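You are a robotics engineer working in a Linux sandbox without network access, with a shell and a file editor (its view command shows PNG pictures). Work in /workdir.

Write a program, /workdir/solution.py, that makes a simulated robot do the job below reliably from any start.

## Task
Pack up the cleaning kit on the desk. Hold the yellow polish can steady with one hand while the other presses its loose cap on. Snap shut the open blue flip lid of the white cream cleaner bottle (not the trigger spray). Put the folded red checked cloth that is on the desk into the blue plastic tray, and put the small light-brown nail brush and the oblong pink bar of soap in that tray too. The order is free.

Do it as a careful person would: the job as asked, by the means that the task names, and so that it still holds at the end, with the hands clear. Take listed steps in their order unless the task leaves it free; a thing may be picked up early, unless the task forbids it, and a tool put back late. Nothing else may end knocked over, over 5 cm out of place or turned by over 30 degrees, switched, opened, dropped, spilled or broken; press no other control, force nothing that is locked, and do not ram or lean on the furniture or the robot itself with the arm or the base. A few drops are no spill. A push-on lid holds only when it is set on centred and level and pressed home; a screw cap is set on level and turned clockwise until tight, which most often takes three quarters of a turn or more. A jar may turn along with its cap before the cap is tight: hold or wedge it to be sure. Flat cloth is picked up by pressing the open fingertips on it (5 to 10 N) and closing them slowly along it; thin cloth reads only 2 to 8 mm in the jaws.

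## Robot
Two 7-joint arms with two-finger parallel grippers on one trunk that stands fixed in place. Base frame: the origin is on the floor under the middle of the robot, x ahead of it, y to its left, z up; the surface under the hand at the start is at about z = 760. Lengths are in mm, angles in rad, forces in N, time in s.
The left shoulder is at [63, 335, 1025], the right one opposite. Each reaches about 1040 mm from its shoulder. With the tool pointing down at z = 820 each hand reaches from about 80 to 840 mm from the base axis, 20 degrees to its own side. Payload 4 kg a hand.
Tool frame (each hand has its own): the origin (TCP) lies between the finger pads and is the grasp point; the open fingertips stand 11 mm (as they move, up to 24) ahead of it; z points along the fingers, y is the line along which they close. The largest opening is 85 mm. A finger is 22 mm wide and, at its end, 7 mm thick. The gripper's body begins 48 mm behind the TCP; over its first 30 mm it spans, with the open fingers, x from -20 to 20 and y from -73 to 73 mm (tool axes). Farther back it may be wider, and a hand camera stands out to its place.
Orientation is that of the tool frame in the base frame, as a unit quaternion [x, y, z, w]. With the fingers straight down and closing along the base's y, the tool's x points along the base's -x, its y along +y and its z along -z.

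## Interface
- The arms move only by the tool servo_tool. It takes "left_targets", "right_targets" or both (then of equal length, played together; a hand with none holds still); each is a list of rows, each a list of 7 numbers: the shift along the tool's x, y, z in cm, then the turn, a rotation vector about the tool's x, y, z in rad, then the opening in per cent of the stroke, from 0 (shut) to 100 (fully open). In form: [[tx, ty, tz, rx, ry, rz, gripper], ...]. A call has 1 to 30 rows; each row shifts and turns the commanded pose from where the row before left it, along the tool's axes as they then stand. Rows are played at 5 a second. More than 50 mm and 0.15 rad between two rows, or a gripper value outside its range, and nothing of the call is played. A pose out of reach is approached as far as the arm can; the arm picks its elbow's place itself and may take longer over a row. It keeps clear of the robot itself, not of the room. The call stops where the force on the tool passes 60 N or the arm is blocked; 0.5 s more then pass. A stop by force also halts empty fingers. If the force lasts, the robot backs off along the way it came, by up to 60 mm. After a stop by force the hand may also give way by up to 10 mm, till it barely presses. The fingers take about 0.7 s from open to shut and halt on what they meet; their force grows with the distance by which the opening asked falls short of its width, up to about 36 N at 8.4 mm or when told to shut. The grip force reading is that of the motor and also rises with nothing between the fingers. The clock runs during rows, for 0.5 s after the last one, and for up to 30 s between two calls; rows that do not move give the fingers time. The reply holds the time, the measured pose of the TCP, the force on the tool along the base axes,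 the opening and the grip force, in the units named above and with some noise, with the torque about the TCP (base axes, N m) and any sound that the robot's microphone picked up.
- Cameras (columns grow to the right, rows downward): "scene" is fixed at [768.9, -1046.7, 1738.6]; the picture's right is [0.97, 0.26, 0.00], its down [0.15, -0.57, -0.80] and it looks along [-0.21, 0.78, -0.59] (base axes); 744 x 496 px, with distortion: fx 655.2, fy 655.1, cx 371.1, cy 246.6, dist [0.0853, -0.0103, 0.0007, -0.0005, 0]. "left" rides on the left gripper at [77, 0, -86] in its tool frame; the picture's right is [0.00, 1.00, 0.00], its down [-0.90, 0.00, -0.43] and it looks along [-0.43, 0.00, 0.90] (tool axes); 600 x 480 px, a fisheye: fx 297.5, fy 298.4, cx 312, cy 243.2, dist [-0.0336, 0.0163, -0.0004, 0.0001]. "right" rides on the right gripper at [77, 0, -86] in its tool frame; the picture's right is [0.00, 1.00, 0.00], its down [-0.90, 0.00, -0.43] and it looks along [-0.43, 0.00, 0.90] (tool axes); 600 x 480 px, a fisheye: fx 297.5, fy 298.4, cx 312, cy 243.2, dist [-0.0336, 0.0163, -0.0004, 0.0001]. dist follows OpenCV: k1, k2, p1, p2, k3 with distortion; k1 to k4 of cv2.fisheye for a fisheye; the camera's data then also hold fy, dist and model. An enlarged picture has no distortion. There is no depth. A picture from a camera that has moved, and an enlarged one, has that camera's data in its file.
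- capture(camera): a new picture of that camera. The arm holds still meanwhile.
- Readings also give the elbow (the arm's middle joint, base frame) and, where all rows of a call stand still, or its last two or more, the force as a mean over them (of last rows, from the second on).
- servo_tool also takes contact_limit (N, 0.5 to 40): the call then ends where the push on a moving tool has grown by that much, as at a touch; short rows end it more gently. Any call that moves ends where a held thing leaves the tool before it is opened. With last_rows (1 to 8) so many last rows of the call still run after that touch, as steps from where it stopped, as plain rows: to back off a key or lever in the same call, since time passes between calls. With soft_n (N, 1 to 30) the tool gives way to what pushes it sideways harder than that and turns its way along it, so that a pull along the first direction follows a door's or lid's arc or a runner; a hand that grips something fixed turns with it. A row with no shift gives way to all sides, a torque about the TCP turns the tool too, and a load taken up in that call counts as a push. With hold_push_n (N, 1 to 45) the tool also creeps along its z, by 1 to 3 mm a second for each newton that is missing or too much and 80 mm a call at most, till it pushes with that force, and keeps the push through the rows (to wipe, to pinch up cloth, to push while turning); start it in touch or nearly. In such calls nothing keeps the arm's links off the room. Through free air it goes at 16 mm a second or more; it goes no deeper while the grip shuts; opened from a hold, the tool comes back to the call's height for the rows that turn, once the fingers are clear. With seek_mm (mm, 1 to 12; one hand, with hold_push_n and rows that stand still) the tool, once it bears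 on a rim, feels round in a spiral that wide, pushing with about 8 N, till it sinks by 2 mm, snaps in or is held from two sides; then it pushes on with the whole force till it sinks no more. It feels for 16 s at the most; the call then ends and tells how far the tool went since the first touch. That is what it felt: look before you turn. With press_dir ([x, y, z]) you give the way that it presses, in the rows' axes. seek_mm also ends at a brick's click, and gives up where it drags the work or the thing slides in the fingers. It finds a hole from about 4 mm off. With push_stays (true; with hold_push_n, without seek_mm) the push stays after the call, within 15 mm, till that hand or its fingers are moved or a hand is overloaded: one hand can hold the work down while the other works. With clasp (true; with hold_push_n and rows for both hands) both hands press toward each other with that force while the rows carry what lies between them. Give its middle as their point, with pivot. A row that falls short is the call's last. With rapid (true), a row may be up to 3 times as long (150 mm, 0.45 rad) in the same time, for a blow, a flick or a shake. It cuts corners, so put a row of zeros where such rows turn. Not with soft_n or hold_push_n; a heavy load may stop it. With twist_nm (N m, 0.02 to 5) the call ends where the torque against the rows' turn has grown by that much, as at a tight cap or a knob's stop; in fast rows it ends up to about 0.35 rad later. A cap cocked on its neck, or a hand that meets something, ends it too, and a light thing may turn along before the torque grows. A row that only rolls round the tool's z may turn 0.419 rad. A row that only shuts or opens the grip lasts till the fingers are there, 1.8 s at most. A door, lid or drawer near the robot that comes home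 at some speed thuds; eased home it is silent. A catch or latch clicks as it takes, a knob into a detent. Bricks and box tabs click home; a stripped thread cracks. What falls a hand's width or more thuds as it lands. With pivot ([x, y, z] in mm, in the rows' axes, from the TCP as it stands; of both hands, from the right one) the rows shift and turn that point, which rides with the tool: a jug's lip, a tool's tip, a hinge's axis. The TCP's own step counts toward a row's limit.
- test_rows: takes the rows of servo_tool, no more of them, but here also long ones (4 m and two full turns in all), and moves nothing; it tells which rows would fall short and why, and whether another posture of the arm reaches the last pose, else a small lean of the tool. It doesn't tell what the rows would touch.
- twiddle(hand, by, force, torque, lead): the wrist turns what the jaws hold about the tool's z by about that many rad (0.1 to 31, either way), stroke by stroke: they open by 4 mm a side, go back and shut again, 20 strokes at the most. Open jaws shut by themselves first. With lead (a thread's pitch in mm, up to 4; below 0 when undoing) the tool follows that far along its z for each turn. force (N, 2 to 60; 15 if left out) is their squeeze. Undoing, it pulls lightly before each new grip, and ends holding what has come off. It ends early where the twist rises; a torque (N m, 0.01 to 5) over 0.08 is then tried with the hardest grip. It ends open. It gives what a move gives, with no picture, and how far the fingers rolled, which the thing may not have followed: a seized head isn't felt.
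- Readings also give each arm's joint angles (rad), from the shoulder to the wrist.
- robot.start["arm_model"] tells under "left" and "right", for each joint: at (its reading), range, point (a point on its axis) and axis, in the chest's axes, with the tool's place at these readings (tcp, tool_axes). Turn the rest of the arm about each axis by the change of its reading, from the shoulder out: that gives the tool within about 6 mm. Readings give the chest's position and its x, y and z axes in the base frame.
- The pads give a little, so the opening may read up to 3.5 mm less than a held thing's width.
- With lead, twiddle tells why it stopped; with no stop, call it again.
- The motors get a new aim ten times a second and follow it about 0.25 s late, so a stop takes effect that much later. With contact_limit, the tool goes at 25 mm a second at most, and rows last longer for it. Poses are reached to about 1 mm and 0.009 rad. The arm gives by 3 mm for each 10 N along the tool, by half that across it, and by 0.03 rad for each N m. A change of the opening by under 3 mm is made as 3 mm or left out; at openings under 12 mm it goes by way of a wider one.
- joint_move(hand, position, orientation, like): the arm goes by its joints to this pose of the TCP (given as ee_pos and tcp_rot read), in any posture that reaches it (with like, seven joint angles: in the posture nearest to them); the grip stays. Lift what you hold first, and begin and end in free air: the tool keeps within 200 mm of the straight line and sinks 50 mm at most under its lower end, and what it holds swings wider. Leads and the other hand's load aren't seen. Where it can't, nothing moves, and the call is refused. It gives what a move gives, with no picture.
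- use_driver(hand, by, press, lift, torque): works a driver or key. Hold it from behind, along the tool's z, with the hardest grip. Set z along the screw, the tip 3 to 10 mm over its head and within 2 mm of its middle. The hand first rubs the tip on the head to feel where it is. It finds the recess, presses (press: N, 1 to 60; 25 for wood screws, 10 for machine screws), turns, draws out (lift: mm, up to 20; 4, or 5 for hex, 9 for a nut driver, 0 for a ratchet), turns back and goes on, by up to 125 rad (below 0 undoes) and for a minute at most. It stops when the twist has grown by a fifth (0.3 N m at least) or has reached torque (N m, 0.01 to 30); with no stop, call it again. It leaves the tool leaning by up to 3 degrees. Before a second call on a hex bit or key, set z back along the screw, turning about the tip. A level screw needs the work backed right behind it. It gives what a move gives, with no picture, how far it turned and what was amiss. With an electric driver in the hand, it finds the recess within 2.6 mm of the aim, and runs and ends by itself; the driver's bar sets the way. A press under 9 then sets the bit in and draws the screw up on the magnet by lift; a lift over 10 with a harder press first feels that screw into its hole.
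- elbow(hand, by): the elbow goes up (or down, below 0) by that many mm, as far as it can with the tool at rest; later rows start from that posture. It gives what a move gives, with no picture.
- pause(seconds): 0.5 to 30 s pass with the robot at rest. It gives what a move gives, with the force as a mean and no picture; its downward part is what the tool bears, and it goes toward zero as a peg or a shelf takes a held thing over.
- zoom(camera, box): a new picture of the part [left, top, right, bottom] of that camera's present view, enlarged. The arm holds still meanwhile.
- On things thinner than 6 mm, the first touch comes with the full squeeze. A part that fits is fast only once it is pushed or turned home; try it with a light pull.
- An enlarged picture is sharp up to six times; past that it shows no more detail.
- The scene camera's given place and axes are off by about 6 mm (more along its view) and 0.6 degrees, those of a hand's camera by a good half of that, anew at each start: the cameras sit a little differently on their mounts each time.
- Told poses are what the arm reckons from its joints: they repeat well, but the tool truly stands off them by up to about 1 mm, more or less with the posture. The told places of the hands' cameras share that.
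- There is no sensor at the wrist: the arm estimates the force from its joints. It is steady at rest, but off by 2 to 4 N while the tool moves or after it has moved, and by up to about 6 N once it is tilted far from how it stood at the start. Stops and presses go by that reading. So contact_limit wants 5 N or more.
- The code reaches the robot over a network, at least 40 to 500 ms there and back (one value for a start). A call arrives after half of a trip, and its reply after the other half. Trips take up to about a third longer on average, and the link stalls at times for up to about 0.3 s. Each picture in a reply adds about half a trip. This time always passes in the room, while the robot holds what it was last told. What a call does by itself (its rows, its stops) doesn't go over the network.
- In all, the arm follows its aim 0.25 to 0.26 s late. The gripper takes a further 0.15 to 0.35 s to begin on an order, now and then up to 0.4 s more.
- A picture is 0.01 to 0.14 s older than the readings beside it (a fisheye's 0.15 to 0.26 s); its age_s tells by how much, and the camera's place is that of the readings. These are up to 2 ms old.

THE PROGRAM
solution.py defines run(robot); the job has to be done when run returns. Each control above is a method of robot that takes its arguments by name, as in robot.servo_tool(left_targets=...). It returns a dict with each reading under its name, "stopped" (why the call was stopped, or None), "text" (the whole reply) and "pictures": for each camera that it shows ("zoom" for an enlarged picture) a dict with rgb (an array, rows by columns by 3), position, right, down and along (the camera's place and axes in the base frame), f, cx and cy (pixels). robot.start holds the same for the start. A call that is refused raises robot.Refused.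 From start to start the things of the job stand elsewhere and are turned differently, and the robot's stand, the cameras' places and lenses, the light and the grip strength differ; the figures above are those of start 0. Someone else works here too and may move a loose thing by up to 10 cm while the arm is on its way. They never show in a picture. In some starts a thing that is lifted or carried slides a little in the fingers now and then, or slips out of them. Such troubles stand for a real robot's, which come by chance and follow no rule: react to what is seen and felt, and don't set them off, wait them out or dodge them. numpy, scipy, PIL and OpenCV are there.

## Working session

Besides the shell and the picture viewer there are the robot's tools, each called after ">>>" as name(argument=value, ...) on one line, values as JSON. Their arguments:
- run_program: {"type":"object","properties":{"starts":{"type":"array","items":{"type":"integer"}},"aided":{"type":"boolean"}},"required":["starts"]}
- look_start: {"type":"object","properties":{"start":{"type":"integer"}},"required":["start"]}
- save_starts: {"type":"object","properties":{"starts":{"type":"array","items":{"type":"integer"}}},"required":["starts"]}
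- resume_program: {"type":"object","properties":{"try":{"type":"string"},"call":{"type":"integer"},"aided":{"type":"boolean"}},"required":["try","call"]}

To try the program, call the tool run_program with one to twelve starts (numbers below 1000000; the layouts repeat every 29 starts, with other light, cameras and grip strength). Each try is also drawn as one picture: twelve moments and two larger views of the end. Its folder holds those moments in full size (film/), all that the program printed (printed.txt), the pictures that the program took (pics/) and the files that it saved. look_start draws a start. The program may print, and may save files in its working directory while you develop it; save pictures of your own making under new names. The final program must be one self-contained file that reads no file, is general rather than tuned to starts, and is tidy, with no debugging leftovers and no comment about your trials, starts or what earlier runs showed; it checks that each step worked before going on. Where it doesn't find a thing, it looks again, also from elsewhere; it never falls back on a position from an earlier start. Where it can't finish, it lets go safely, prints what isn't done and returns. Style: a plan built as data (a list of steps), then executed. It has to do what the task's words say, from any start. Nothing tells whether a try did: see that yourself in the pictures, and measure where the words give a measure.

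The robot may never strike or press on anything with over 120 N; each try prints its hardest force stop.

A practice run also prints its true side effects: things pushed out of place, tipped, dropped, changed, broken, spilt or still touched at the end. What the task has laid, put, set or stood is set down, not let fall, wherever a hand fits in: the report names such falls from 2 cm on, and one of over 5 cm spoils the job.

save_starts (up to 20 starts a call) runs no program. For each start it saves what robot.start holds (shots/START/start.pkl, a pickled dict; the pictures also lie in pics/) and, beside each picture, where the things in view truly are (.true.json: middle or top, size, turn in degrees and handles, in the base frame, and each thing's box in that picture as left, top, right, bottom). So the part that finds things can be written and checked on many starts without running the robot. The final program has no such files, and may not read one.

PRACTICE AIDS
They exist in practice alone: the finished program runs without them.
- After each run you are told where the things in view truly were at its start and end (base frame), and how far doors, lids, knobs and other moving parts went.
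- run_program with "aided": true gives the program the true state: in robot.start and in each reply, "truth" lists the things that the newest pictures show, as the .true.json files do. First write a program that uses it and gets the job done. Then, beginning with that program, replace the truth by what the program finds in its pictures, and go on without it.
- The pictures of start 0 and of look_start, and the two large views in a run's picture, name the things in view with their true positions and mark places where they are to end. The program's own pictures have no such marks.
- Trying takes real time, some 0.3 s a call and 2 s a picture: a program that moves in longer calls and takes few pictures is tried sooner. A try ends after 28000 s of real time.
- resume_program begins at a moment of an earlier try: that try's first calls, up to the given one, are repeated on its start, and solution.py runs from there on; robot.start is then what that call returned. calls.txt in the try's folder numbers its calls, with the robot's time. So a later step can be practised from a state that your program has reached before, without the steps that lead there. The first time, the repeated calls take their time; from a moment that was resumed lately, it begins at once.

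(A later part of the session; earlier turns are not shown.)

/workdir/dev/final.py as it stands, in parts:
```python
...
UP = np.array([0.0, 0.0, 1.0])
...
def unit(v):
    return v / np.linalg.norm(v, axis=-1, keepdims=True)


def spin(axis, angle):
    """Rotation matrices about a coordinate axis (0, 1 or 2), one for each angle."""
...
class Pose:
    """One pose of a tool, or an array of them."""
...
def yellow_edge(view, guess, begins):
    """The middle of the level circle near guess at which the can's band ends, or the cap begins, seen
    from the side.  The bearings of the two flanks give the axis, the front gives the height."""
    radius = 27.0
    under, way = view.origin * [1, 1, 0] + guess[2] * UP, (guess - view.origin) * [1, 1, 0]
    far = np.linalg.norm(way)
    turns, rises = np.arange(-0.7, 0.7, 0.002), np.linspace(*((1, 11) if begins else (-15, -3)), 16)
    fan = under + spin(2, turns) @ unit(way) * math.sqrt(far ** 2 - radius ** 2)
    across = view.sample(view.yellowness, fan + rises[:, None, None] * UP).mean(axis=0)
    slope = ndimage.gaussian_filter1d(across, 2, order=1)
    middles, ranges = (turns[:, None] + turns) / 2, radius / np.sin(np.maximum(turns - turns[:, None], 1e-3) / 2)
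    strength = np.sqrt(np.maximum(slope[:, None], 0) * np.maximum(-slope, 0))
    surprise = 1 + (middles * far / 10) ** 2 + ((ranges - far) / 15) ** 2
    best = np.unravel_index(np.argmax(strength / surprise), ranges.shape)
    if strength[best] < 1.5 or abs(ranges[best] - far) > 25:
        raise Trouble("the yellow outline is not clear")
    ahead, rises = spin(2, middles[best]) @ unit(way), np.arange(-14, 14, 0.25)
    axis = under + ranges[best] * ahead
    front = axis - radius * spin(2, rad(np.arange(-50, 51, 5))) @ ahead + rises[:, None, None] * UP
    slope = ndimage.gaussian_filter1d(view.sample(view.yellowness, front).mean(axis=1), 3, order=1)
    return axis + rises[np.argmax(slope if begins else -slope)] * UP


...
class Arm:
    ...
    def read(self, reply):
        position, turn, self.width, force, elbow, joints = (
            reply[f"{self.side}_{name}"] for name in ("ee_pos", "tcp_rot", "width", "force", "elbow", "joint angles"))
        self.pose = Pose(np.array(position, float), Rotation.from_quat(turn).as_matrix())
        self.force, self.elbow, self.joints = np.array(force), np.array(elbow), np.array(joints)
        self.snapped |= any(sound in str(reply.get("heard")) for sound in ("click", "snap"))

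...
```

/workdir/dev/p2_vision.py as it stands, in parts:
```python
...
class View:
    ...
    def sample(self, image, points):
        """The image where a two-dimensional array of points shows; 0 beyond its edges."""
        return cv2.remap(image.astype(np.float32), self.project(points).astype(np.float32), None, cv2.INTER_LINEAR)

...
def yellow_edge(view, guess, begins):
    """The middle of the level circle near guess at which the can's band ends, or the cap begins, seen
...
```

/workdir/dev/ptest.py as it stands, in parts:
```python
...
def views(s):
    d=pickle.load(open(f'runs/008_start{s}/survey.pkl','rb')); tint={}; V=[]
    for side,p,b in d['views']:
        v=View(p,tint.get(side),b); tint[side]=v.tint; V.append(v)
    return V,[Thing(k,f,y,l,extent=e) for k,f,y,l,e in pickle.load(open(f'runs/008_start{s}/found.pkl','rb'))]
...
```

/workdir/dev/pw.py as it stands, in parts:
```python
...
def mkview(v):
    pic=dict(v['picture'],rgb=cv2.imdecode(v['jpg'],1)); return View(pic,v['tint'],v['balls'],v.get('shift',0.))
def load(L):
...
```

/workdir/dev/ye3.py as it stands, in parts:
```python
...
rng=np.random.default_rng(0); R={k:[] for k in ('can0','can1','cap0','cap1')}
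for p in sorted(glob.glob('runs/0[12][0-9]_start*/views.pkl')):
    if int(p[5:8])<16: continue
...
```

>>> run_program(starts=[49,50,51,52,53,54,55,56,57], aided=true)

```text
start 49: the program ran to its end; ended at 338 s after 155 calls; force stops 0; side effects: none; picture: runs/028_start49/film.png
truly, at the start (base frame, mm): furniture polish can middle [689.0, -108.0, 857.0], turned 90.0 degrees; cream cleaner flip lid middle [620.0, -280.0, 987.0], turned to 80.0 degrees (shut 0.0, open 150.0); checked cloth middle [518.0, 227.0, 765.0], its own corners [[615.0, 131.0, 761.0], [603.0, 131.0, 768.0], [618.0, 173.0, 766.0], [614.0, 148.0, 764.0]], 25% lying open; blue plastic tray middle [419.0, -110.0, 790.0], turned -180.0 degrees; nail brush middle [820.0, 330.0, 777.0], turned -77.0 degrees; bar of soap middle [705.0, 284.0, 775.0], turned -157.0 degrees
truly, at the end (base frame, mm): furniture polish can middle [689.0, -108.0, 857.0], turned 90.0 degrees; cream cleaner flip lid middle [620.0, -300.0, 970.0], turned to -0.0 degrees (shut 0.0, open 150.0); checked cloth middle [416.0, -68.0, 782.0], its own corners [[496.0, -93.0, 765.0], [482.0, -104.0, 765.0], [487.0, -127.0, 770.0], [490.0, -128.0, 765.0]], 17% lying open; blue plastic tray middle [419.0, -110.0, 790.0], turned -179.0 degrees; nail brush middle [360.0, -190.0, 782.0], turned -44.0 degrees; bar of soap middle [439.0, -192.0, 779.0], turned 91.0 degrees; cream cleaner middle [620.0, -300.0, 863.0], turned 0.0 degrees; lid middle [689.0, -108.0, 950.0], turned -1.0 degrees
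truly, parts that move: cream cleaner flip lid turns from 0 (shut) to 150 (open) degrees: 80 at the start, -0 to 80 on the way, -0 at the end; spray bottle trigger turns from 0 (shut) to 20 (open) degrees: -0 at the start, -0 to -0 on the way, -0 at the end
#84 the left hand was stopped: r11 the held thing left the tool
All done.

start 50: the program ran to its end; ended at 303 s after 141 calls; force stops 0; side effects: none; picture: runs/028_start50/film.png
truly, at the start (base frame, mm): furniture polish can middle [938.0, 210.0, 857.0], turned -104.0 degrees; cream cleaner flip lid middle [670.0, -280.0, 987.0], turned to 80.0 degrees (shut 0.0, open 150.0); checked cloth middle [568.0, 227.0, 765.0], its own corners [[665.0, 131.0, 761.0], [653.0, 131.0, 768.0], [668.0, 173.0, 766.0], [664.0, 148.0, 764.0]], 25% lying open; blue plastic tray middle [571.0, -60.0, 790.0], turned 80.0 degrees; nail brush middle [891.0, 111.0, 777.0], turned 112.0 degrees; bar of soap middle [831.0, 337.0, 775.0], turned -42.0 degrees; cream cleaner middle [670.0, -300.0, 863.0], turned 0.0 degrees
truly, at the end (base frame, mm): furniture polish can middle [940.0, 211.0, 857.0], turned -104.0 degrees; cream cleaner flip lid middle [670.0, -300.0, 970.0], turned to -0.0 degrees (shut 0.0, open 150.0); checked cloth middle [520.0, -48.0, 780.0], its own corners [[480.0, -103.0, 771.0], [466.0, -56.0, 766.0], [448.0, -106.0, 774.0], [436.0, -91.0, 767.0]], 18% lying open; blue plastic tray middle [571.0, -60.0, 790.0], turned 80.0 degrees; nail brush middle [601.0, -110.0, 783.0], turned 65.0 degrees; bar of soap middle [653.0, -31.0, 779.0], turned -70.0 degrees; cream cleaner middle [670.0, -300.0, 863.0], turned 0.0 degrees
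truly, parts that move: cream cleaner flip lid turns from 0 (shut) to 150 (open) degrees: 80 at the start, -0 to 80 on the way, -0 at the end; spray bottle trigger turns from 0 (shut) to 20 (open) degrees: -0 at the start, -0 to -0 on the way, -0 at the end
#60 the soap is not quite where it was
All done.

start 51: the program ran to its end; ended at 562 s after 268 calls; force stops 0; side effects: none; picture: runs/028_start51/film.png
truly, at the start (base frame, mm): furniture polish can middle [804.0, 39.0, 857.0], turned 119.0 degrees; cream cleaner flip lid middle [620.0, -280.0, 987.0], turned to 80.0 degrees (shut 0.0, open 150.0); checked cloth middle [518.0, 227.0, 765.0], its own corners [[615.0, 131.0, 761.0], [603.0, 131.0, 768.0], [618.0, 173.0, 766.0], [614.0, 148.0, 764.0]], 25% lying open; blue plastic tray middle [473.0, -94.0, 790.0], turned 86.0 degrees; nail brush middle [823.0, 189.0, 777.0], turned 157.0 degrees; bar of soap middle [693.0, 291.0, 775.0], turned 57.0 degrees; cream cleaner middle [620.0, -300.0, 863.0], turned 0.0 degrees
truly, at the end (base frame, mm): furniture polish can middle [804.0, 39.0, 857.0], turned 119.0 degrees; cream cleaner flip lid middle [620.0, -300.0, 970.0], turned to -0.0 degrees (shut 0.0, open 150.0); checked cloth middle [423.0, -84.0, 779.0], its own corners [[413.0, -183.0, 773.0], [387.0, -129.0, 765.0], [347.0, -146.0, 780.0], [342.0, -140.0, 768.0]], 18% lying open; blue plastic tray middle [473.0, -94.0, 790.0], turned 86.0 degrees; nail brush middle [526.0, -141.0, 809.0], turned 71.0 degrees; bar of soap middle [555.0, -67.0, 779.0], turned -34.0 degrees; cream cleaner middle [620.0, -300.0, 863.0], turned 0.0 degrees
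truly, parts that move: cream cleaner flip lid turns from 0 (shut) to 150 (open) degrees: 80 at the start, -0 to 80 on the way, -0 at the end; spray bottle trigger turns from 0 (shut) to 20 (open) degrees: -0 at the start, -0 to -0 on the way, -0 at the end
#97 the brush is not where it was
#116 the brush is nowhere to be seen
#136 the brush is nowhere to be seen
#156 the brush is nowhere to be seen
#207 the brush is nowhere to be seen
#227 the brush is nowhere to be seen
#247 the brush is nowhere to be seen
#266 the brush is nowhere to be seen
Not done: put the nail brush in the tray

start 52: the program ran to its end; ended at 292 s after 137 calls; force stops 0; side effects: none; picture: runs/028_start52/film.png
truly, at the start (base frame, mm): furniture polish can middle [866.0, 14.0, 857.0], turned -108.0 degrees; cream cleaner flip lid middle [620.0, -280.0, 987.0], turned to 80.0 degrees (shut 0.0, open 150.0); checked cloth middle [518.0, 227.0, 765.0], its own corners [[615.0, 131.0, 761.0], [603.0, 131.0, 768.0], [618.0, 173.0, 766.0], [614.0, 148.0, 764.0]], 25% lying open; blue plastic tray middle [568.0, -73.0, 790.0], turned 4.0 degrees; nail brush middle [644.0, 343.0, 777.0], turned 96.0 degrees; bar of soap middle [804.0, 358.0, 775.0], turned 137.0 degrees
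truly, at the end (base frame, mm): furniture polish can middle [865.0, 13.0, 857.0], turned -108.0 degrees; cream cleaner flip lid middle [620.0, -300.0, 970.0], turned to -0.0 degrees (shut 0.0, open 150.0); checked cloth middle [561.0, -36.0, 780.0], its own corners [[640.0, -51.0, 765.0], [630.0, -56.0, 766.0], [642.0, -84.0, 782.0], [641.0, -92.0, 774.0]], 17% lying open; blue plastic tray middle [568.0, -73.0, 790.0], turned 4.0 degrees; nail brush middle [522.0, -141.0, 781.0], turned -176.0 degrees; bar of soap middle [621.0, -147.0, 779.0], turned 140.0 degrees; cream cleaner middle [620.0, -300.0, 863.0], turned 0.0 degrees
truly, parts that move: cream cleaner flip lid turns from 0 (shut) to 150 (open) degrees: 80 at the start, -0 to 80 on the way, -0 at the end; spray bottle trigger turns from 0 (shut) to 20 (open) degrees: -0 at the start, -0 to -0 on the way, -0 at the end
All done.

start 53: the program ran to its end; ended at 620 s after 243 calls; force stops 0; side effects: none; picture: runs/028_start53/film.png
truly, at the start (base frame, mm): furniture polish can middle [908.0, 36.0, 857.0], turned -80.0 degrees; cream cleaner flip lid middle [670.0, -280.0, 987.0], turned to 80.0 degrees (shut 0.0, open 150.0); checked cloth middle [568.0, 227.0, 765.0], its own corners [[665.0, 131.0, 761.0], [653.0, 131.0, 768.0], [668.0, 173.0, 766.0], [664.0, 148.0, 764.0]], 25% lying open; blue plastic tray middle [610.0, -85.0, 790.0], turned -2.0 degrees; nail brush middle [857.0, 318.0, 777.0], turned -34.0 degrees; bar of soap middle [826.0, 219.0, 775.0], turned -1.0 degrees; cream cleaner middle [670.0, -300.0, 863.0], turned 0.0 degrees
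truly, at the end (base frame, mm): furniture polish can middle [910.0, 35.0, 857.0], turned -79.0 degrees; cream cleaner flip lid middle [670.0, -300.0, 970.0], turned to -0.0 degrees (shut 0.0, open 150.0); checked cloth middle [613.0, -37.0, 779.0], its own corners [[714.0, -21.0, 771.0], [672.0, -64.0, 765.0], [691.0, -97.0, 775.0], [684.0, -104.0, 768.0]], 18% lying open; blue plastic tray middle [610.0, -85.0, 790.0], turned -2.0 degrees; nail brush middle [552.0, -148.0, 781.0], turned -2.0 degrees; bar of soap middle [656.0, -160.0, 779.0], turned -32.0 degrees; cream cleaner middle [670.0, -300.0, 863.0], turned 0.0 degrees
truly, parts that move: cream cleaner flip lid turns from 0 (shut) to 150 (open) degrees: 80 at the start, -0 to 80 on the way, -0 at the end; spray bottle trigger turns from 0 (shut) to 20 (open) degrees: -0 at the start, -0 to -0 on the way, -0 at the end
#119 the yellow outline is not clear
#169 the yellow outline is not clear
All done.

start 54: the program ran to its end; ended at 285 s after 132 calls; force stops 0; side effects: none; picture: runs/028_start54/film.png
truly, at the start (base frame, mm): furniture polish can middle [768.0, 21.0, 857.0], turned 26.0 degrees; cream cleaner flip lid middle [570.0, -280.0, 987.0], turned to 80.0 degrees (shut 0.0, open 150.0); checked cloth middle [468.0, 227.0, 765.0], its own corners [[565.0, 131.0, 761.0], [553.0, 131.0, 768.0], [568.0, 173.0, 766.0], [564.0, 148.0, 764.0]], 25% lying open; blue plastic tray middle [491.0, -64.0, 790.0], turned 97.0 degrees; nail brush middle [794.0, 175.0, 777.0], turned -166.0 degrees; bar of soap middle [611.0, 282.0, 775.0], turned -99.0 degrees; cream cleaner middle [570.0, -300.0, 863.0], turned 0.0 degrees
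truly, at the end (base frame, mm): furniture polish can middle [768.0, 21.0, 857.0], turned 25.0 degrees; cream cleaner flip lid middle [570.0, -300.0, 970.0], turned to -0.0 degrees (shut 0.0, open 150.0); checked cloth middle [430.0, -69.0, 781.0], its own corners [[436.0, -172.0, 775.0], [399.0, -114.0, 765.0], [369.0, -135.0, 782.0], [372.0, -139.0, 767.0]], 17% lying open; blue plastic tray middle [491.0, -64.0, 790.0], turned 97.0 degrees; nail brush middle [574.0, -117.0, 781.0], turned 142.0 degrees; bar of soap middle [569.0, -32.0, 779.0], turned -172.0 degrees; cream cleaner middle [570.0, -300.0, 863.0], turned 0.0 degrees; spray bottle trigger middle [894.0, 294.0, 985.0], turned to -0.0 degrees (shut 0.0, open 20.0); tumbler middle [770.0, -630.0, 806.0], turned 0.0 degrees
truly, parts that move: cream cleaner flip lid turns from 0 (shut) to 150 (open) degrees: 80 at the start, -0 to 80 on the way, -0 at the end; spray bottle trigger turns from 0 (shut) to 20 (open) degrees: -0 at the start, -0 to -0 on the way, -0 at the end
All done.

start 55: the program ran to its end; ended at 441 s after 168 calls; force stops 0; side effects: none; picture: runs/028_start55/film.png
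truly, at the start (base frame, mm): furniture polish can middle [929.0, -95.0, 857.0], turned 93.0 degrees; cream cleaner flip lid middle [670.0, -230.0, 987.0], turned to 80.0 degrees (shut 0.0, open 150.0); checked cloth middle [568.0, 277.0, 765.0], its own corners [[665.0, 181.0, 761.0], [653.0, 181.0, 768.0], [668.0, 223.0, 766.0], [664.0, 198.0, 764.0]], 25% lying open; blue plastic tray middle [600.0, -55.0, 790.0], turned 89.0 degrees; nail brush middle [781.0, 121.0, 777.0], turned -179.0 degrees; bar of soap middle [797.0, 281.0, 775.0], turned -25.0 degrees
truly, at the end (base frame, mm): furniture polish can middle [930.0, -96.0, 857.0], turned 93.0 degrees; cream cleaner flip lid middle [670.0, -250.0, 970.0], turned to -0.0 degrees (shut 0.0, open 150.0); checked cloth middle [548.0, -52.0, 780.0], its own corners [[522.0, -118.0, 765.0], [522.0, -114.0, 766.0], [477.0, -115.0, 773.0], [477.0, -116.0, 767.0]], 17% lying open; blue plastic tray middle [600.0, -55.0, 790.0], turned 89.0 degrees; nail brush middle [676.0, -118.0, 781.0], turned 134.0 degrees; bar of soap middle [680.0, -34.0, 779.0], turned -32.0 degrees; cream cleaner middle [670.0, -250.0, 863.0], turned 0.0 degrees
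truly, parts that move: cream cleaner flip lid turns from 0 (shut) to 150 (open) degrees: 80 at the start, -0 to 80 on the way, -0 at the end; spray bottle trigger turns from 0 (shut) to 20 (open) degrees: -0 at the start, -0 to -0 on the way, -0 at the end; left desk drawer slides from 0 (shut) to 380 (open) mm: 0 at the start, 0 to 0 on the way, 0 at the end
#80 the brush is not quite where it was
All done.

start 56: the program ran to its end; ended at 312 s after 137 calls; force stops 0; side effects: none; picture: runs/028_start56/film.png
truly, at the start (base frame, mm): furniture polish can middle [777.0, 196.0, 857.0], turned -108.0 degrees; cream cleaner flip lid middle [670.0, -230.0, 987.0], turned to 80.0 degrees (shut 0.0, open 150.0); checked cloth middle [568.0, 277.0, 765.0], its own corners [[665.0, 181.0, 761.0], [653.0, 181.0, 768.0], [668.0, 223.0, 766.0], [664.0, 198.0, 764.0]], 25% lying open; blue plastic tray middle [541.0, -19.0, 790.0], turned -166.0 degrees; nail brush middle [886.0, 254.0, 777.0], turned -47.0 degrees; bar of soap middle [741.0, 377.0, 775.0], turned 22.0 degrees; cream cleaner middle [670.0, -250.0, 863.0], turned 0.0 degrees
truly, at the end (base frame, mm): furniture polish can middle [777.0, 196.0, 857.0], turned -108.0 degrees; cream cleaner flip lid middle [670.0, -250.0, 970.0], turned to -0.0 degrees (shut 0.0, open 150.0); checked cloth middle [527.0, 35.0, 783.0], its own corners [[609.0, 99.0, 769.0], [586.0, 36.0, 765.0], [628.0, 18.0, 765.0], [628.0, -8.0, 765.0]], 17% lying open; blue plastic tray middle [541.0, -19.0, 790.0], turned -166.0 degrees; nail brush middle [594.0, -26.0, 782.0], turned 44.0 degrees; bar of soap middle [540.0, -99.0, 779.0], turned -61.0 degrees; cream cleaner middle [670.0, -250.0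, 863.0], turned 0.0 degrees; lid middle [777.0, 196.0, 950.0], turned 16.0 degrees
truly, parts that move: cream cleaner flip lid turns from 0 (shut) to 150 (open) degrees: 80 at the start, 0 to 80 on the way, -0 at the end; spray bottle trigger turns from 0 (shut) to 20 (open) degrees: -0 at the start, -0 to -0 on the way, -0 at the end
All done.

start 57: the program ran to its end; ended at 326 s after 145 calls; force stops 0; side effects: none; picture: runs/028_start57/film.png
truly, at the start (base frame, mm): furniture polish can middle [936.0, 182.0, 857.0], turned 154.0 degrees; cream cleaner flip lid middle [670.0, -280.0, 987.0], turned to 80.0 degrees (shut 0.0, open 150.0); checked cloth middle [568.0, 227.0, 765.0], its own corners [[665.0, 131.0, 761.0], [653.0, 131.0, 768.0], [668.0, 173.0, 766.0], [664.0, 148.0, 764.0]], 25% lying open; blue plastic tray middle [552.0, -13.0, 790.0], turned 86.0 degrees; nail brush middle [849.0, 28.0, 777.0], turned 36.0 degrees; bar of soap middle [907.0, 302.0, 775.0], turned -50.0 degrees; cream cleaner middle [670.0, -300.0, 863.0], turned 0.0 degrees
truly, at the end (base frame, mm): furniture polish can middle [936.0, 182.0, 857.0], turned 149.0 degrees; cream cleaner flip lid middle [670.0, -300.0, 970.0], turned to -0.0 degrees (shut 0.0, open 150.0); checked cloth middle [489.0, -4.0, 781.0], its own corners [[449.0, -61.0, 766.0], [427.0, -32.0, 765.0], [422.0, -64.0, 795.0], [420.0, -51.0, 781.0]], 17% lying open; blue plastic tray middle [552.0, -13.0, 790.0], turned 86.0 degrees; nail brush middle [622.0, -64.0, 781.0], turned -63.0 degrees; bar of soap middle [631.0, 29.0, 779.0], turned 26.0 degrees; cream cleaner middle [670.0, -300.0, 863.0], turned 0.0 degrees
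truly, parts that move: cream cleaner flip lid turns from 0 (shut) to 150 (open) degrees: 80 at the start, -0 to 80 on the way, -0 at the end; spray bottle trigger turns from 0 (shut) to 20 (open) degrees: -0 at the start, -0 to -0 on the way, -0 at the end
#17 the bottle is not quite where it was
All done.
```

```bash
cd /workdir; awk '/^#8[0-9] |^#9[0-7] |see#(8|9)[0-9] |JUMP#(8|9)|NEAR#(8|9)/' runs/028_start51/log.txt | cut -c1-165 | tail -22; echo; grep -B6 "TROUBLE" runs/028_start53/log.txt | cut -c1-150; grep -B3 "TROUBLE" runs/028_start57/log.txt | cut -c1-150;  grep -h NEAR runs/028*/log.txt | grep -v " can -" | tr -s ' ' | tr '\n' ';'
cat > dev/v6.py <<'E'
import sys,pickle,cv2,numpy as np
ims=[]
for a in sys.argv[1:]:
    run,n=a.split(':'); import glob; V=pickle.load(open(glob.glob(f'runs/{run}/views.pkl')[0],'rb')); v=min(V,key=lambda v:abs(v['n']-int(n)))
    im=cv2.imdecode(v['jpg'],1)[...,::-1].copy(); im=cv2.resize(im,(450,360),interpolation=cv2.INTER_AREA); cv2.putText(im,f"{run} {v['n']}",(8,350),0,.6,(0,255,255),2); ims.append(im)
while len(ims)%3: ims.append(np.zeros_like(ims[0]))
cv2.imwrite('view/a.png',np.vstack([np.hstack(ims[i:i+3]) for i in range(0,len(ims),3)]))
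E
python3 dev/v6.py 028_start51:86 028_start51:93 028_start51:95 028_start51:97 028_start53:119 028_start53:169
```

```text
   see#80 brush 1 [823,189] -22  q0.90 err[0,0] 1d z777 tilt0
#81 t164 l 9 14 [821.8,189.5,785.9] [-22,24] F[-2,2,0] w72.4 J[0.1,1,-0.3,0.7,0.4]   
#82 t166 l 2 [821.7,189.4,786.4] [-22,24] F[-2,2,-0] w35.5 J[0.1,1,-0.3,0.7,0.4]   
#83 t167 l 3 [821.8,189.8,830.4] [-22,24] F[-1,-2,-0] w35.5 J[0.1,0.9,-0.3,0.8,0.4]   [brush [-3,-1,9] t0]
#84 t173 l 24 [523.7,-144.1,885.5] [-109,24] F[-2,-0,0] w36.0 J[-0.4,1.1,-0.1,1,1.3]   [brush [-15,0,23] t71]
   see#86 tray 2 [473,-94] -4  q0.84 err[0,0] -0d z790 tilt0
#87 t177 l 16 10 [524.7,-144.9,836.1] [-109,24] F[-2,-1,0] w36.0 J[-0.4,1.1,-0.1,0.9,1.3] STOP r14 touch  [brush [-15,0,23] t71]
#88 t178 l 19 6 [524.4,-144.6,836.1] [-109,24] F[-3,-1,0] w36.0 J[-0.4,1.1,-0.1,0.9,1.3] STOP r3 touch  [brush [-15,-0,23] t71]
#89 t180 l 2 [524.4,-144.5,836.1] [-109,24] F[-3,-1,-0] w49.6 J[-0.4,1.1,-0.1,0.9,1.3]   [brush [-14,-0,23] t71]
#90 t182 l 5 [524.1,-144.1,911.1] [-109,24] F[-3,0,-0] w49.6 J[-0.4,1,-0.1,1.1,1.3]   
#91 t183 l 2 [524.3,-144.3,911.3] [-109,24] F[-4,0,0] w85.2 J[-0.4,1,-0.1,1.1,1.3]   
#92 t186 l 10 [388.9,-171.7,882.8] [-46,12] F[-1,-0,-1] w85.2 J[0.1,1.4,-0.1,0.8,-0.2]   
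#94 t188 l 4 [471.9,-93,883.3] [-46,12] F[-2,-0,0] w85.2 J[0.1,1.5,-0.1,0.8,0.1]   
#96 t190 l 4 [554,-11.8,882.9] [-46,12] F[-1,-0,-1] w85.2 J[0.1,1.4,-0.1,0.8,0.3]   
   see#97 brush 3 NONE {'centre': [526.0, -141.0, 809.0], 'yaw': 71.0, 'tilt': 71, 'foot_top_z': [758.0, 859.0], 'n': 97}    

   see#113 cap 1 [851,-140] 0  q0.88 err[1,0] z786 tilt0
#114 t278 r 10 14 [851.8,-140,793.8] [-30,39] F[3,5,4] w85.1 J[0.3,0.7,0.4,0.8,-1.2]   
#115 t280 r 2 [851.9,-140,794.6] [-30,39] F[2,5,7] w52.9 J[0.3,0.7,0.4,0.8,-1.2]   
#116 t282 r 3 [851,-139.9,838.6] [-30,39] F[5,5,1] w52.9 J[0.3,0.7,0.4,0.9,-1.2]   [cap [-6,-0,6] t0]
#117 t286 r 16 [819.2,36.4,1013.8] [45,39] F[1,1,-1] w52.4 J[-0.6,0.6,0.3,0.9,0.3]   [cap [-7,0,6] t1]
#118 t288 r 3 [820,36,993.7] [45,39] F[1,3,0] w54.9 J[-0.6,0.7,0.3,0.9,0.3]   [cap [-7,-0,6] t1]
TROUBLE the yellow outline is not clear
--
   see#163 cap 1 [849,-135] 0  q0.86 err[1,-0] z786 tilt0
#164 t414 r 9 14 [849.1,-134.7,793.8] [-30,39] F[4,7,4] w85.1 J[0.3,0.8,0.4,0.8,-1.2]   
#165 t417 r 2 [849.1,-134.9,794.9] [-30,39] F[4,6,7] w52.4 J[0.3,0.8,0.4,0.8,-1.2]   
#166 t418 r 3 [848.8,-134.4,839.3] [-30,39] F[4,5,0] w52.4 J[0.3,0.7,0.3,0.9,-1.2]   [cap [-6,0,6] t0]
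#167 t422 r 15 [819.5,35.8,1015.6] [45,39] F[2,0,0] w52.4 J[-0.4,0.6,0.1,0.9,0.4]   [cap [-6,-1,7] t0]
#168 t424 r 3 [819.8,36,992.2] [45,39] F[1,3,1] w55.2 J[-0.4,0.7,0.1,0.9,0.4]   [cap [-6,-1,6] t0]
TROUBLE the yellow outline is not clear
   see#15 bottle 3 [670,-299] 90 lid79 q0.85 err[0,1] 0d z863 tilt0
#16 t43 r 4 [674.9,-251.4,1070.7] [0,15] F[0,-0,-1] w85.2 J[-0.3,1,0.2,1.3,-0.2]   
   see#17 bottle 1 [664,-286] 144 lid0 q0.77 err[-6,14] 54d z863 tilt0
TROUBLE the bottle is not quite where it was
 NEAR#95 l soap 7 ball18; NEAR#96 l soap 7 ball18;
```

View /workdir/view/a.png

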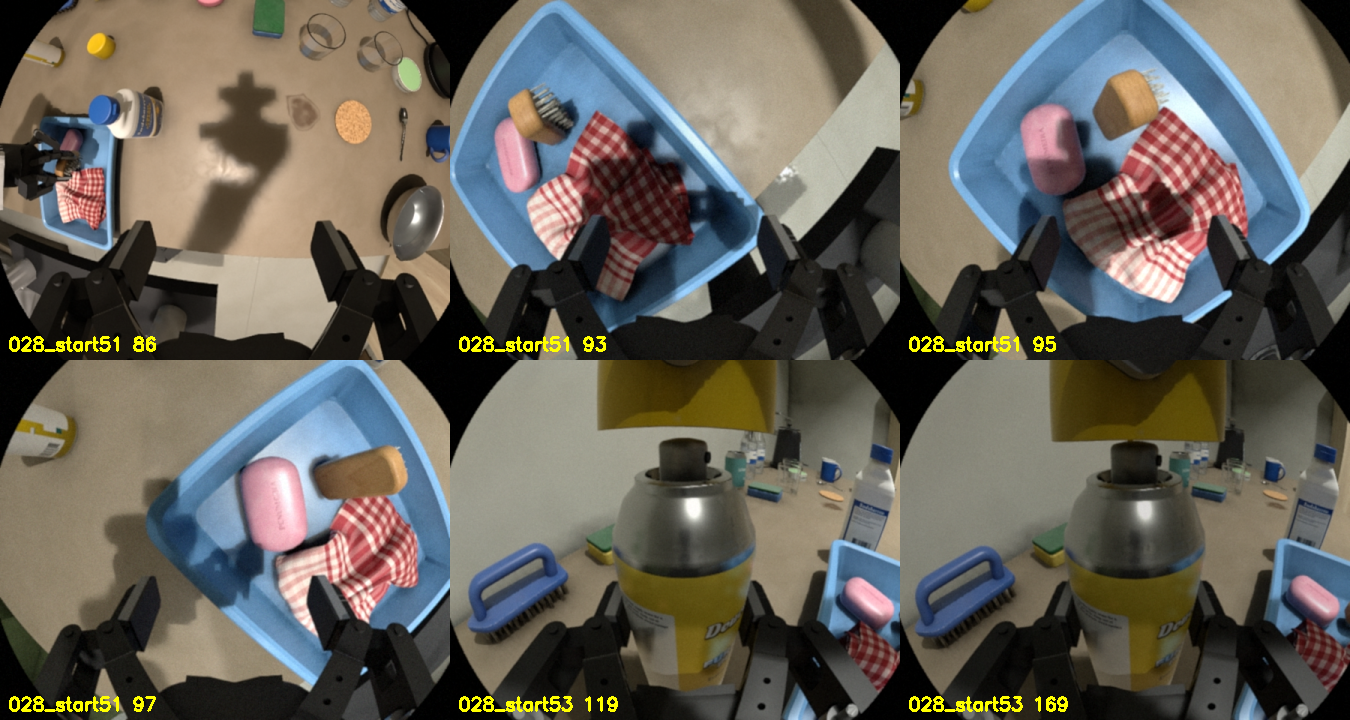

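```bash
cd /workdir; cat > dev/ye5.py <<'E'
exec(open('dev/pw.py').read())
for run,n in (('028_start53',119),('028_start53',169),('024_start74',119),('020_start58',130)):
    v=[v for v in pickle.load(open(f'runs/{run}/views.pkl','rb')) if v['n']==n][0]; w=mkview(v); P=Pose(*v['poses'][v['side']])
    guess=np.array([*v['things']['can'][0][:2],920.]); print(run,n,np.round(guess),v['truth']['furniture polish can']['centre'],v['truth']['lid']['centre'],np.round(w.origin),np.round(v['shift'],1))
    for g,b in ((guess,False),(np.array([*v['truth']['lid']['centre'][:2],v['truth']['lid']['foot_top_z'][0]]),True)):
        try: print('  ',np.round(yellow_edge(w,g,b),1))
        except Trouble as e: print('  ',e)
    radius=27; under, way = w.origin * [1, 1, 0] + guess[2] * UP, (guess - w.origin) * [1, 1, 0]; far=np.linalg.norm(way)
    turns, rises = np.arange(-0.7, 0.7, 0.002), np.linspace(-15,-3,16)
    fan = under + spin(2, turns) @ unit(way) * math.sqrt(far ** 2 - radius ** 2)
    a=w.sample(w.yellowness, fan + rises[:, None, None] * UP).mean(axis=0); print('  ',np.round(a[130:240:5]).astype(int).tolist(),np.round(a[470:580:5]).astype(int).tolist())
E
python3 dev/ye5.py; sed -n '/^def nudged/,/^def match/p;/^def agreement/,/^def yellow_edge/p' dev/p2_vision.py; grep -n "tipped" dev/p4_clutter.py dev/p2_vision.py | cut -c1-60 | head -0; grep -n -E "^(FREEDOMS|COLOURS|LEAST|[A-Z_]+ =)" dev/p2_vision.py
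```

```text
028_start53 119 [820.  36. 920.] [819.0, 37.0, 858.0] [818.0, 35.0, 986.0] [778.  96. 960.] [ 3.5 -3.3 -0.9]
   the yellow outline is not clear
   [818.5  36.3 960. ]
   [24, 23, 22, 21, 22, 22, 20, 22, 30, 33, 30, 25, 19, 14, 10, 7, 5, 3, 2, 4, 5, 6] [23, 25, 28, 30, 32, 34, 36, 38, 39, 39, 37, 36, 36, 32, 25, 27, 32, 32, 30, 28, 26, 24]
028_start53 169 [820.  36. 920.] [819.0, 37.0, 858.0] [819.0, 36.0, 983.0] [780.  99. 961.] [ 3.4 -3.4 -0.9]
   the yellow outline is not clear
   [819.   36.7 958.2]
   [21, 19, 19, 19, 18, 18, 18, 17, 15, 21, 27, 27, 25, 22, 17, 12, 8, 5, 3, 2, 2, 2] [21, 22, 24, 25, 28, 30, 32, 33, 33, 32, 30, 30, 31, 29, 24, 21, 24, 25, 26, 26, 27, 27]
024_start74 119 [772. -27. 920.] [770.0, -28.0, 858.0] [770.0, -27.0, 987.0] [706.   9. 961.] [ 4.7  0.3 -0.9]
   [771.  -26.8 921.2]
   [769.5 -25.4 961.2]
   [24, 23, 23, 22, 21, 22, 26, 51, 80, 86, 81, 75, 68, 61, 55, 50, 45, 39, 32, 23, 14, 8] [19, 21, 23, 26, 29, 31, 34, 37, 39, 39, 38, 37, 36, 31, 22, 20, 21, 20, 20, 21, 21, 21]
020_start58 130 [ 682. -105.  920.] [683.0, -107.0, 858.0] [682.0, -105.0, 986.0] [643. -48. 962.] [  1.5 -10.3  -0.2]
   [ 683.6 -106.4  922. ]
   [ 682.8 -104.3  959.8]
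   [20, 20, 21, 21, 19, 22, 44, 64, 68, 67, 61, 55, 49, 41, 34, 29, 27, 25, 21, 19, 16, 14] [24, 25, 27, 29, 31, 32, 33, 33, 32, 32, 32, 36, 40, 44, 44, 39, 27, 18, 16, 16, 17, 17]
def nudged(thing, freedom, mm):
    """The thing shifted (x, y), turned (w) or with its lid swung (l)."""
    if freedom in "xy":
        return replace(thing, foot=thing.foot + mm * np.eye(3)["xy".index(freedom)])
    angle = mm / LEVERS[thing.kind]
    if freedom == "w":
        return replace(thing, yaw=thing.yaw + angle)
    return replace(thing, lid=float(np.clip(thing.lid + angle, 0, rad(150))))


def match(thing, windows):
def agreement(thing, windows):
    """How well the colours fill the outline and end there (0 to 1), and how much of it was seen."""
    hits, misses, areas = sum(window.tally(coloured_parts(thing)) for window in windows)
    one_view = areas / len(windows) + 1
    shares = hits / (hits + misses + 0.05 * one_view)
    quality = (shares[0] * shares[2]) ** 0.5 if thing.kind in ("can", "bottle") else shares[0]
    return quality, (hits[0] + misses[0]) / one_view[0]


def likely_places(kind, views, others, xs, ys):
    """Where on the desk the views show the kind's colours, the likeliest first."""
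    spots = level(DESK, xs, ys, 8)
    score = 1
    for test, radius, height, outward in PROBES[kind]:
        shows, seen = 0, 1.5
        for view in views:
            maps = np.dstack([view.colour(test), view.telling(test)])
            toward = unit(view.origin - spots - height * UP)
            unhidden = past_walls(others, spots, view.origin, spots + height * UP) if kind in LOW else 1
            for probe in ring(2 * radius, 2 * radius, radius, height)[::5]:
                weight = np.clip(2 * toward[..., :2] @ probe[:2] / radius - 0.3, 0, 1) if outward else unhidden
                layers = view.sample(maps, spots + probe)
                shows, seen = shows + weight * layers[..., 0], seen + weight * layers[..., 1]
        score = score * ndimage.gaussian_filter(shows / seen, 0.8) ** (1 / len(PROBES[kind]))
    peaks = (score == ndimage.maximum_filter(score, 7)) & (score > max(0.08, 0.4 * score.max()))
    return spots[peaks][np.argsort(-score[peaks])[:5]]


def first_guesses(kind, foot, fallen):
    """Groups of poses at this place; the best of each group is worth fitting."""
    if kind == "bottle":
        return [[Thing(kind, foot, rad(quarter + yaw), rad(lid)) for yaw in (-30, 0, 30) for lid in lids]
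                for quarter in (0, 90, 180, 270) for lids in ((0, 20), (55, 80, 110, 140))]
    stances = [(0, 1 if kind in ("can", "cap") else 180)] + (STANCES.get(kind, []) if fallen else [])
    return [[Thing(kind, foot, rad(yaw), tipped=tipped) for yaw in range(first, min(first + 90, yaws), 15)]
            for tipped, yaws in stances for first in range(0, yaws, 90)]


def find(kind, views, others=(), near=None, fallen=False):
    """The thing of this kind in the views, or None; with near, only round that earlier sighting."""
    xs, ys = ((250, 1080), (-620, 600)) if near is None else [(c - 150, c + 150) for c in near.foot[:2]]
    if kind == "cloth":
        return find_cloth(views, xs, ys)
    starts = [(first_guesses(kind, foot, fallen), 0) for foot in likely_places(kind, views, others, xs, ys)]
    if near is not None:
        starts.insert(0, ([[near]] + (first_guesses(kind, near.foot, fallen) if fallen else []), 0.15))
    best, highest = None, -np.inf
    for groups, credit in starts:
        windows = [Window(view, groups[0][0], others, 45) for view in views]
        guesses = [max(group, key=lambda t: match(t, windows)) for group in groups]
        thing = max((fitted(guess, windows, (10, 4)) for guess in guesses), key=lambda t: match(t, windows))
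        windows = [Window(view, thing, others, 20) for view in views]
        thing = fitted(thing, windows, (2, 0.7))
        quality, seen = agreement(thing, windows)
        score = match(thing, windows) if kind == "bottle" else quality + credit
        inside = xs[0] < thing.foot[0] < xs[1] and ys[0] < thing.foot[1] < ys[1]
        if inside and quality + credit > AGREEMENT[kind] and seen > 0.2 and score > highest:
            best, highest = thing, score
    return best


def yellow_edge(view, guess, begins):
50:COLOURS = {"tray": light_blue, "cloth": red, "soap": pink, "brush": wood, "can": yellow,
52:TALL = ("can", "cap", "bottle")         # things that may hide others
53:LOW = ("soap", "brush", "cap")          # things that the tray's walls may hide
222:FREEDOMS = {"tray": "xyw", "soap": "xyw", "brush": "xyw", "can": "xy", "cap": "xy", "bottle": "xywl"}
223:STANCES = {"soap": [(1, 180)], "brush": [(1, 360), (2, 180)], "cap": [(1, 180)]}   # after a fall: quarter turns, yaws
224:LEVERS = {"tray": 130, "soap": 35, "brush": 35, "cap": 28, "bottle": 25}
226:PROBES = {"tray": [(light_blue, 110, 50, 0)], "soap": [(pink, 15, 18, 0)], "brush": [(wood, 10, 26, 0)],
229:AGREEMENT = {"tray": 0.55, "soap": 0.7, "brush": 0.5, "can": 0.4, "cap": 0.6, "bottle": 0.55}
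```

```bash
cd /workdir; cat > dev/ye6.py <<'E'
exec(open('dev/pw.py').read())
f='/tmp/ye.pkl'
if not os.path.exists(f):
    D=[]
    for p in sorted(glob.glob('runs/0[12][0-9]_start*/views.pkl')):
        if int(p[5:8])<16: continue
        for v in pickle.load(open(p,'rb')):
            P=Pose(*v['poses'][v['side']]); T=v['truth']; can=T.get('furniture polish can'); cap=T.get('lid')
            if not can or abs(P.R[2,2])>0.2 or np.linalg.norm(P.p[:2]-can['centre'][:2])>125: continue
            jobs=[('held' if np.linalg.norm(P.p[:2]-can['centre'][:2])<15 else 'far',np.array([*can['centre'][:2],920.]),False)]
            if cap and cap['n']==v['n'] and cap['tilt']<4 and 970<cap['centre'][2]<1000 and np.linalg.norm(np.subtract(cap['centre'],can['centre'])[:2])<15: jobs.append(('cap',np.array([*cap['centre'][:2],cap['centre'][2]-26],float),True))
            D.append((p[5:-10],v,jobs))
    pickle.dump(D,open(f,'wb'))
D=pickle.load(open(f,'rb')); rng=np.random.default_rng(0)
def variants(rgb,tint):
    R,G,B=np.moveaxis(rgb,2,0); m=np.minimum(R,G); k=np.exp(-tint[1])
    return dict(now=m-B, desk=m-k*B, deskclip=np.maximum(m-k*B,0), desk13=np.maximum(m-1.2*k*B,0), sat=60*np.maximum(m-k*B,0)/(m+25), sat2=80*np.maximum(m-B,0)/(m+40), sq=6*np.sqrt(np.maximum(m-k*B,0)+2))
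R={}
for run,v,jobs in D:
    w=mkview(v); rgb=cv2.GaussianBlur(np.asarray(cv2.imdecode(v['jpg'],1),np.float32),(0,0),0.8)+4; Y=variants(rgb,w.tint)
    for k,t,b in jobs:
        ahead=unit((t-w.origin)*[1,1,0])
        for _ in range(3):
            g=t+rng.normal(0,[3,3,1])
            for name,y in Y.items():
                w.yellowness=y
                try: e=yellow_edge(w,g,b)-t; e=[e@ahead,np.cross(ahead,e)[2],e[2]]
                except Trouble: e=[99,0,0]
                R.setdefault((k,name),[]).append(e)
for (k,name),e in sorted(R.items()):
    e=np.array(e); ok=e[:,0]<90; m=np.median(e[ok],axis=0); d=np.linalg.norm((e[ok]-m)[:,:2],axis=1)
    print(f'{k:5}{name:9} n{len(e)} fail{(~ok).sum()} bias{np.round(m,1)} d{np.round(np.percentile(d,[50,90,99,100]),1)} zmax{np.abs(e[ok,2]-m[2]).max():.1f}')
E
python3 dev/ye6.py
```

```text
cap  desk      n276 fail0 bias[-1.4  0.   0. ] d[1.  1.9 2.5 2.6] zmax2.5
cap  desk13    n276 fail0 bias[-0.1 -0.   0.1] d[1.  2.  3.2 3.2] zmax2.5
cap  deskclip  n276 fail0 bias[-1.1 -0.   0.1] d[1.  1.9 2.8 2.9] zmax2.5
cap  now       n276 fail0 bias[-1.4  0.   0.1] d[1.1 2.  2.7 2.8] zmax2.5
cap  sat       n276 fail2 bias[-0.9 -0.  -0. ] d[1.  1.9 3.2 3.5] zmax3.1
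cap  sat2      n276 fail2 bias[-1.2 -0.   0. ] d[1.  1.8 3.3 3.6] zmax2.5
cap  sq        n276 fail0 bias[-1.6 -0.   0. ] d[1.  1.9 2.9 3.3] zmax2.5
far  desk      n531 fail0 bias[-1.1 -0.   1.4] d[ 1.1  2.3  4.2 20.4] zmax9.0
far  desk13    n531 fail0 bias[ 2.4 -0.1 -0.2] d[ 1.3  2.8  4.8 24. ] zmax10.5
far  deskclip  n531 fail0 bias[ 0.  -0.1  0.9] d[ 1.2  2.3  4.1 21. ] zmax9.2
far  now       n531 fail0 bias[-1.1 -0.1  1.4] d[ 1.2  2.4  4.6 20.3] zmax9.0
far  sat       n531 fail2 bias[ 0.1 -0.1  1.2] d[1.3 3.2 5.7 8.1] zmax2.8
far  sat2      n531 fail1 bias[-0.6 -0.1  1.5] d[1.3 2.7 5.  7.2] zmax2.9
far  sq        n531 fail0 bias[-1.5 -0.2  1.9] d[ 1.1  2.3  3.9 20.4] zmax8.4
held desk      n297 fail1 bias[-0.9  0.1  1.9] d[ 1.   1.9  3.6 18.5] zmax12.7
held desk13    n297 fail10 bias[ 0.3 -0.   0.7] d[ 0.9  2.   5.5 10.4] zmax6.5
held deskclip  n297 fail2 bias[-0.6  0.   1.5] d[ 1.   1.9  3.8 10. ] zmax6.4
held now       n297 fail4 bias[-1.2  0.1  2.1] d[ 1.   1.9 12.6 12.6] zmax8.6
held sat       n297 fail55 bias[-0.5  0.1  1.7] d[1.  1.8 2.7 2.8] zmax1.7
held sat2      n297 fail36 bias[-0.9  0.1  2. ] d[1.1 1.7 2.2 2.4] zmax1.7
held sq        n297 fail2 bias[-1.1  0.   2.2] d[1.  1.8 3.8 4.8] zmax3.5
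```

```bash
cd /workdir; sed 's/strength\[best\] < 1.5/strength[best] < 0.5/' dev/final.py > /tmp/f2.py; python3 - <<'E'
s=open('dev/ye6.py').read()
s=s.replace("return dict(now=m-B, desk=m-k*B, deskclip=np.maximum(m-k*B,0), desk13=np.maximum(m-1.2*k*B,0),","return dict(now=m-B, sq3=6*np.sqrt(np.maximum(m-B,0)+2),sat3=100*np.maximum(m-k*B,0)/(m+70),")
s=s.replace("R.setdefault((k,name),[]).append(e)","R.setdefault((k,name),[]).append(e)\n                if np.hypot(e[0]+1,e[1])>6: print('  ',run,v['n'],k,name,np.round(e,1))")
open('dev/ye7.py','w').write(s)
E
SRC=/tmp/f2.py python3 dev/ye7.py | awk '/^   /{k=$1" "$2" "$3; a[k]=a[k]" "$4; next}{print} END{for(k in a)print k":"a[k]}'
```

```text
cap  now       n276 fail0 bias[-1.4  0.   0.1] d[1.1 2.  2.7 2.8] zmax2.5
cap  sat       n276 fail0 bias[-0.9 -0.   0. ] d[1.  1.9 3.2 3.5] zmax3.1
cap  sat2      n276 fail0 bias[-1.2 -0.   0. ] d[1.  1.8 3.3 3.6] zmax2.5
cap  sat3      n276 fail0 bias[-0.9 -0.   0.1] d[1.  1.9 3.1 3.3] zmax2.5
cap  sq        n276 fail0 bias[-1.6 -0.   0. ] d[1.  1.9 2.9 3.3] zmax2.5
cap  sq3       n276 fail0 bias[-1.8 -0.   0.1] d[1.1 2.  2.6 2.7] zmax2.5
far  now       n531 fail0 bias[-1.1 -0.1  1.4] d[ 1.2  2.4  4.6 20.3] zmax9.0
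far  sat       n531 fail0 bias[ 0.1 -0.1  1.2] d[ 1.3  3.2  5.7 22. ] zmax9.2
far  sat2      n531 fail0 bias[-0.6 -0.1  1.5] d[ 1.3  2.7  5.5 21.2] zmax8.8
far  sat3      n531 fail0 bias[ 0.1 -0.1  1.1] d[ 1.2  2.8  5.5 21.9] zmax9.2
far  sq        n531 fail0 bias[-1.5 -0.2  1.9] d[ 1.1  2.3  3.9 20.4] zmax8.4
far  sq3       n531 fail0 bias[-1.9 -0.1  2. ] d[ 1.2  2.3  4.3 19.6] zmax8.4
held now       n297 fail0 bias[-1.1  0.1  2. ] d[ 1.   2.  12.6 16.2] zmax9.3
held sat       n297 fail0 bias[-0.4  0.   1.6] d[ 1.   2.2  3.7 10.1] zmax6.6
held sat2      n297 fail2 bias[-0.8  0.1  1.9] d[1.1 1.9 3.5 4.2] zmax2.9
held sat3      n297 fail0 bias[-0.5  0.   1.6] d[ 1.   2.   3.7 10.1] zmax6.4
held sq        n297 fail0 bias[-1.1  0.   2.2] d[1.  1.9 3.8 4.8] zmax3.5
held sq3       n297 fail2 bias[-1.3  0.1  2.3] d[1.  1.9 3.8 5.5] zmax4.2
028_start53 221 held: now sq3 sat2
020_start46 13 far: sq3
018_start41 346 far: sat sat2
020_start38 183 held: sat3 sat
024_start74 119 held: now now now
028_start53 157 far: now sq3 sat3 sat sat2 sq
024_start74 121 held: now
028_start53 155 far: sat3 sat
028_start53 119 held: now sq3 sat2
016_start35 93 far: sat3 sat
```

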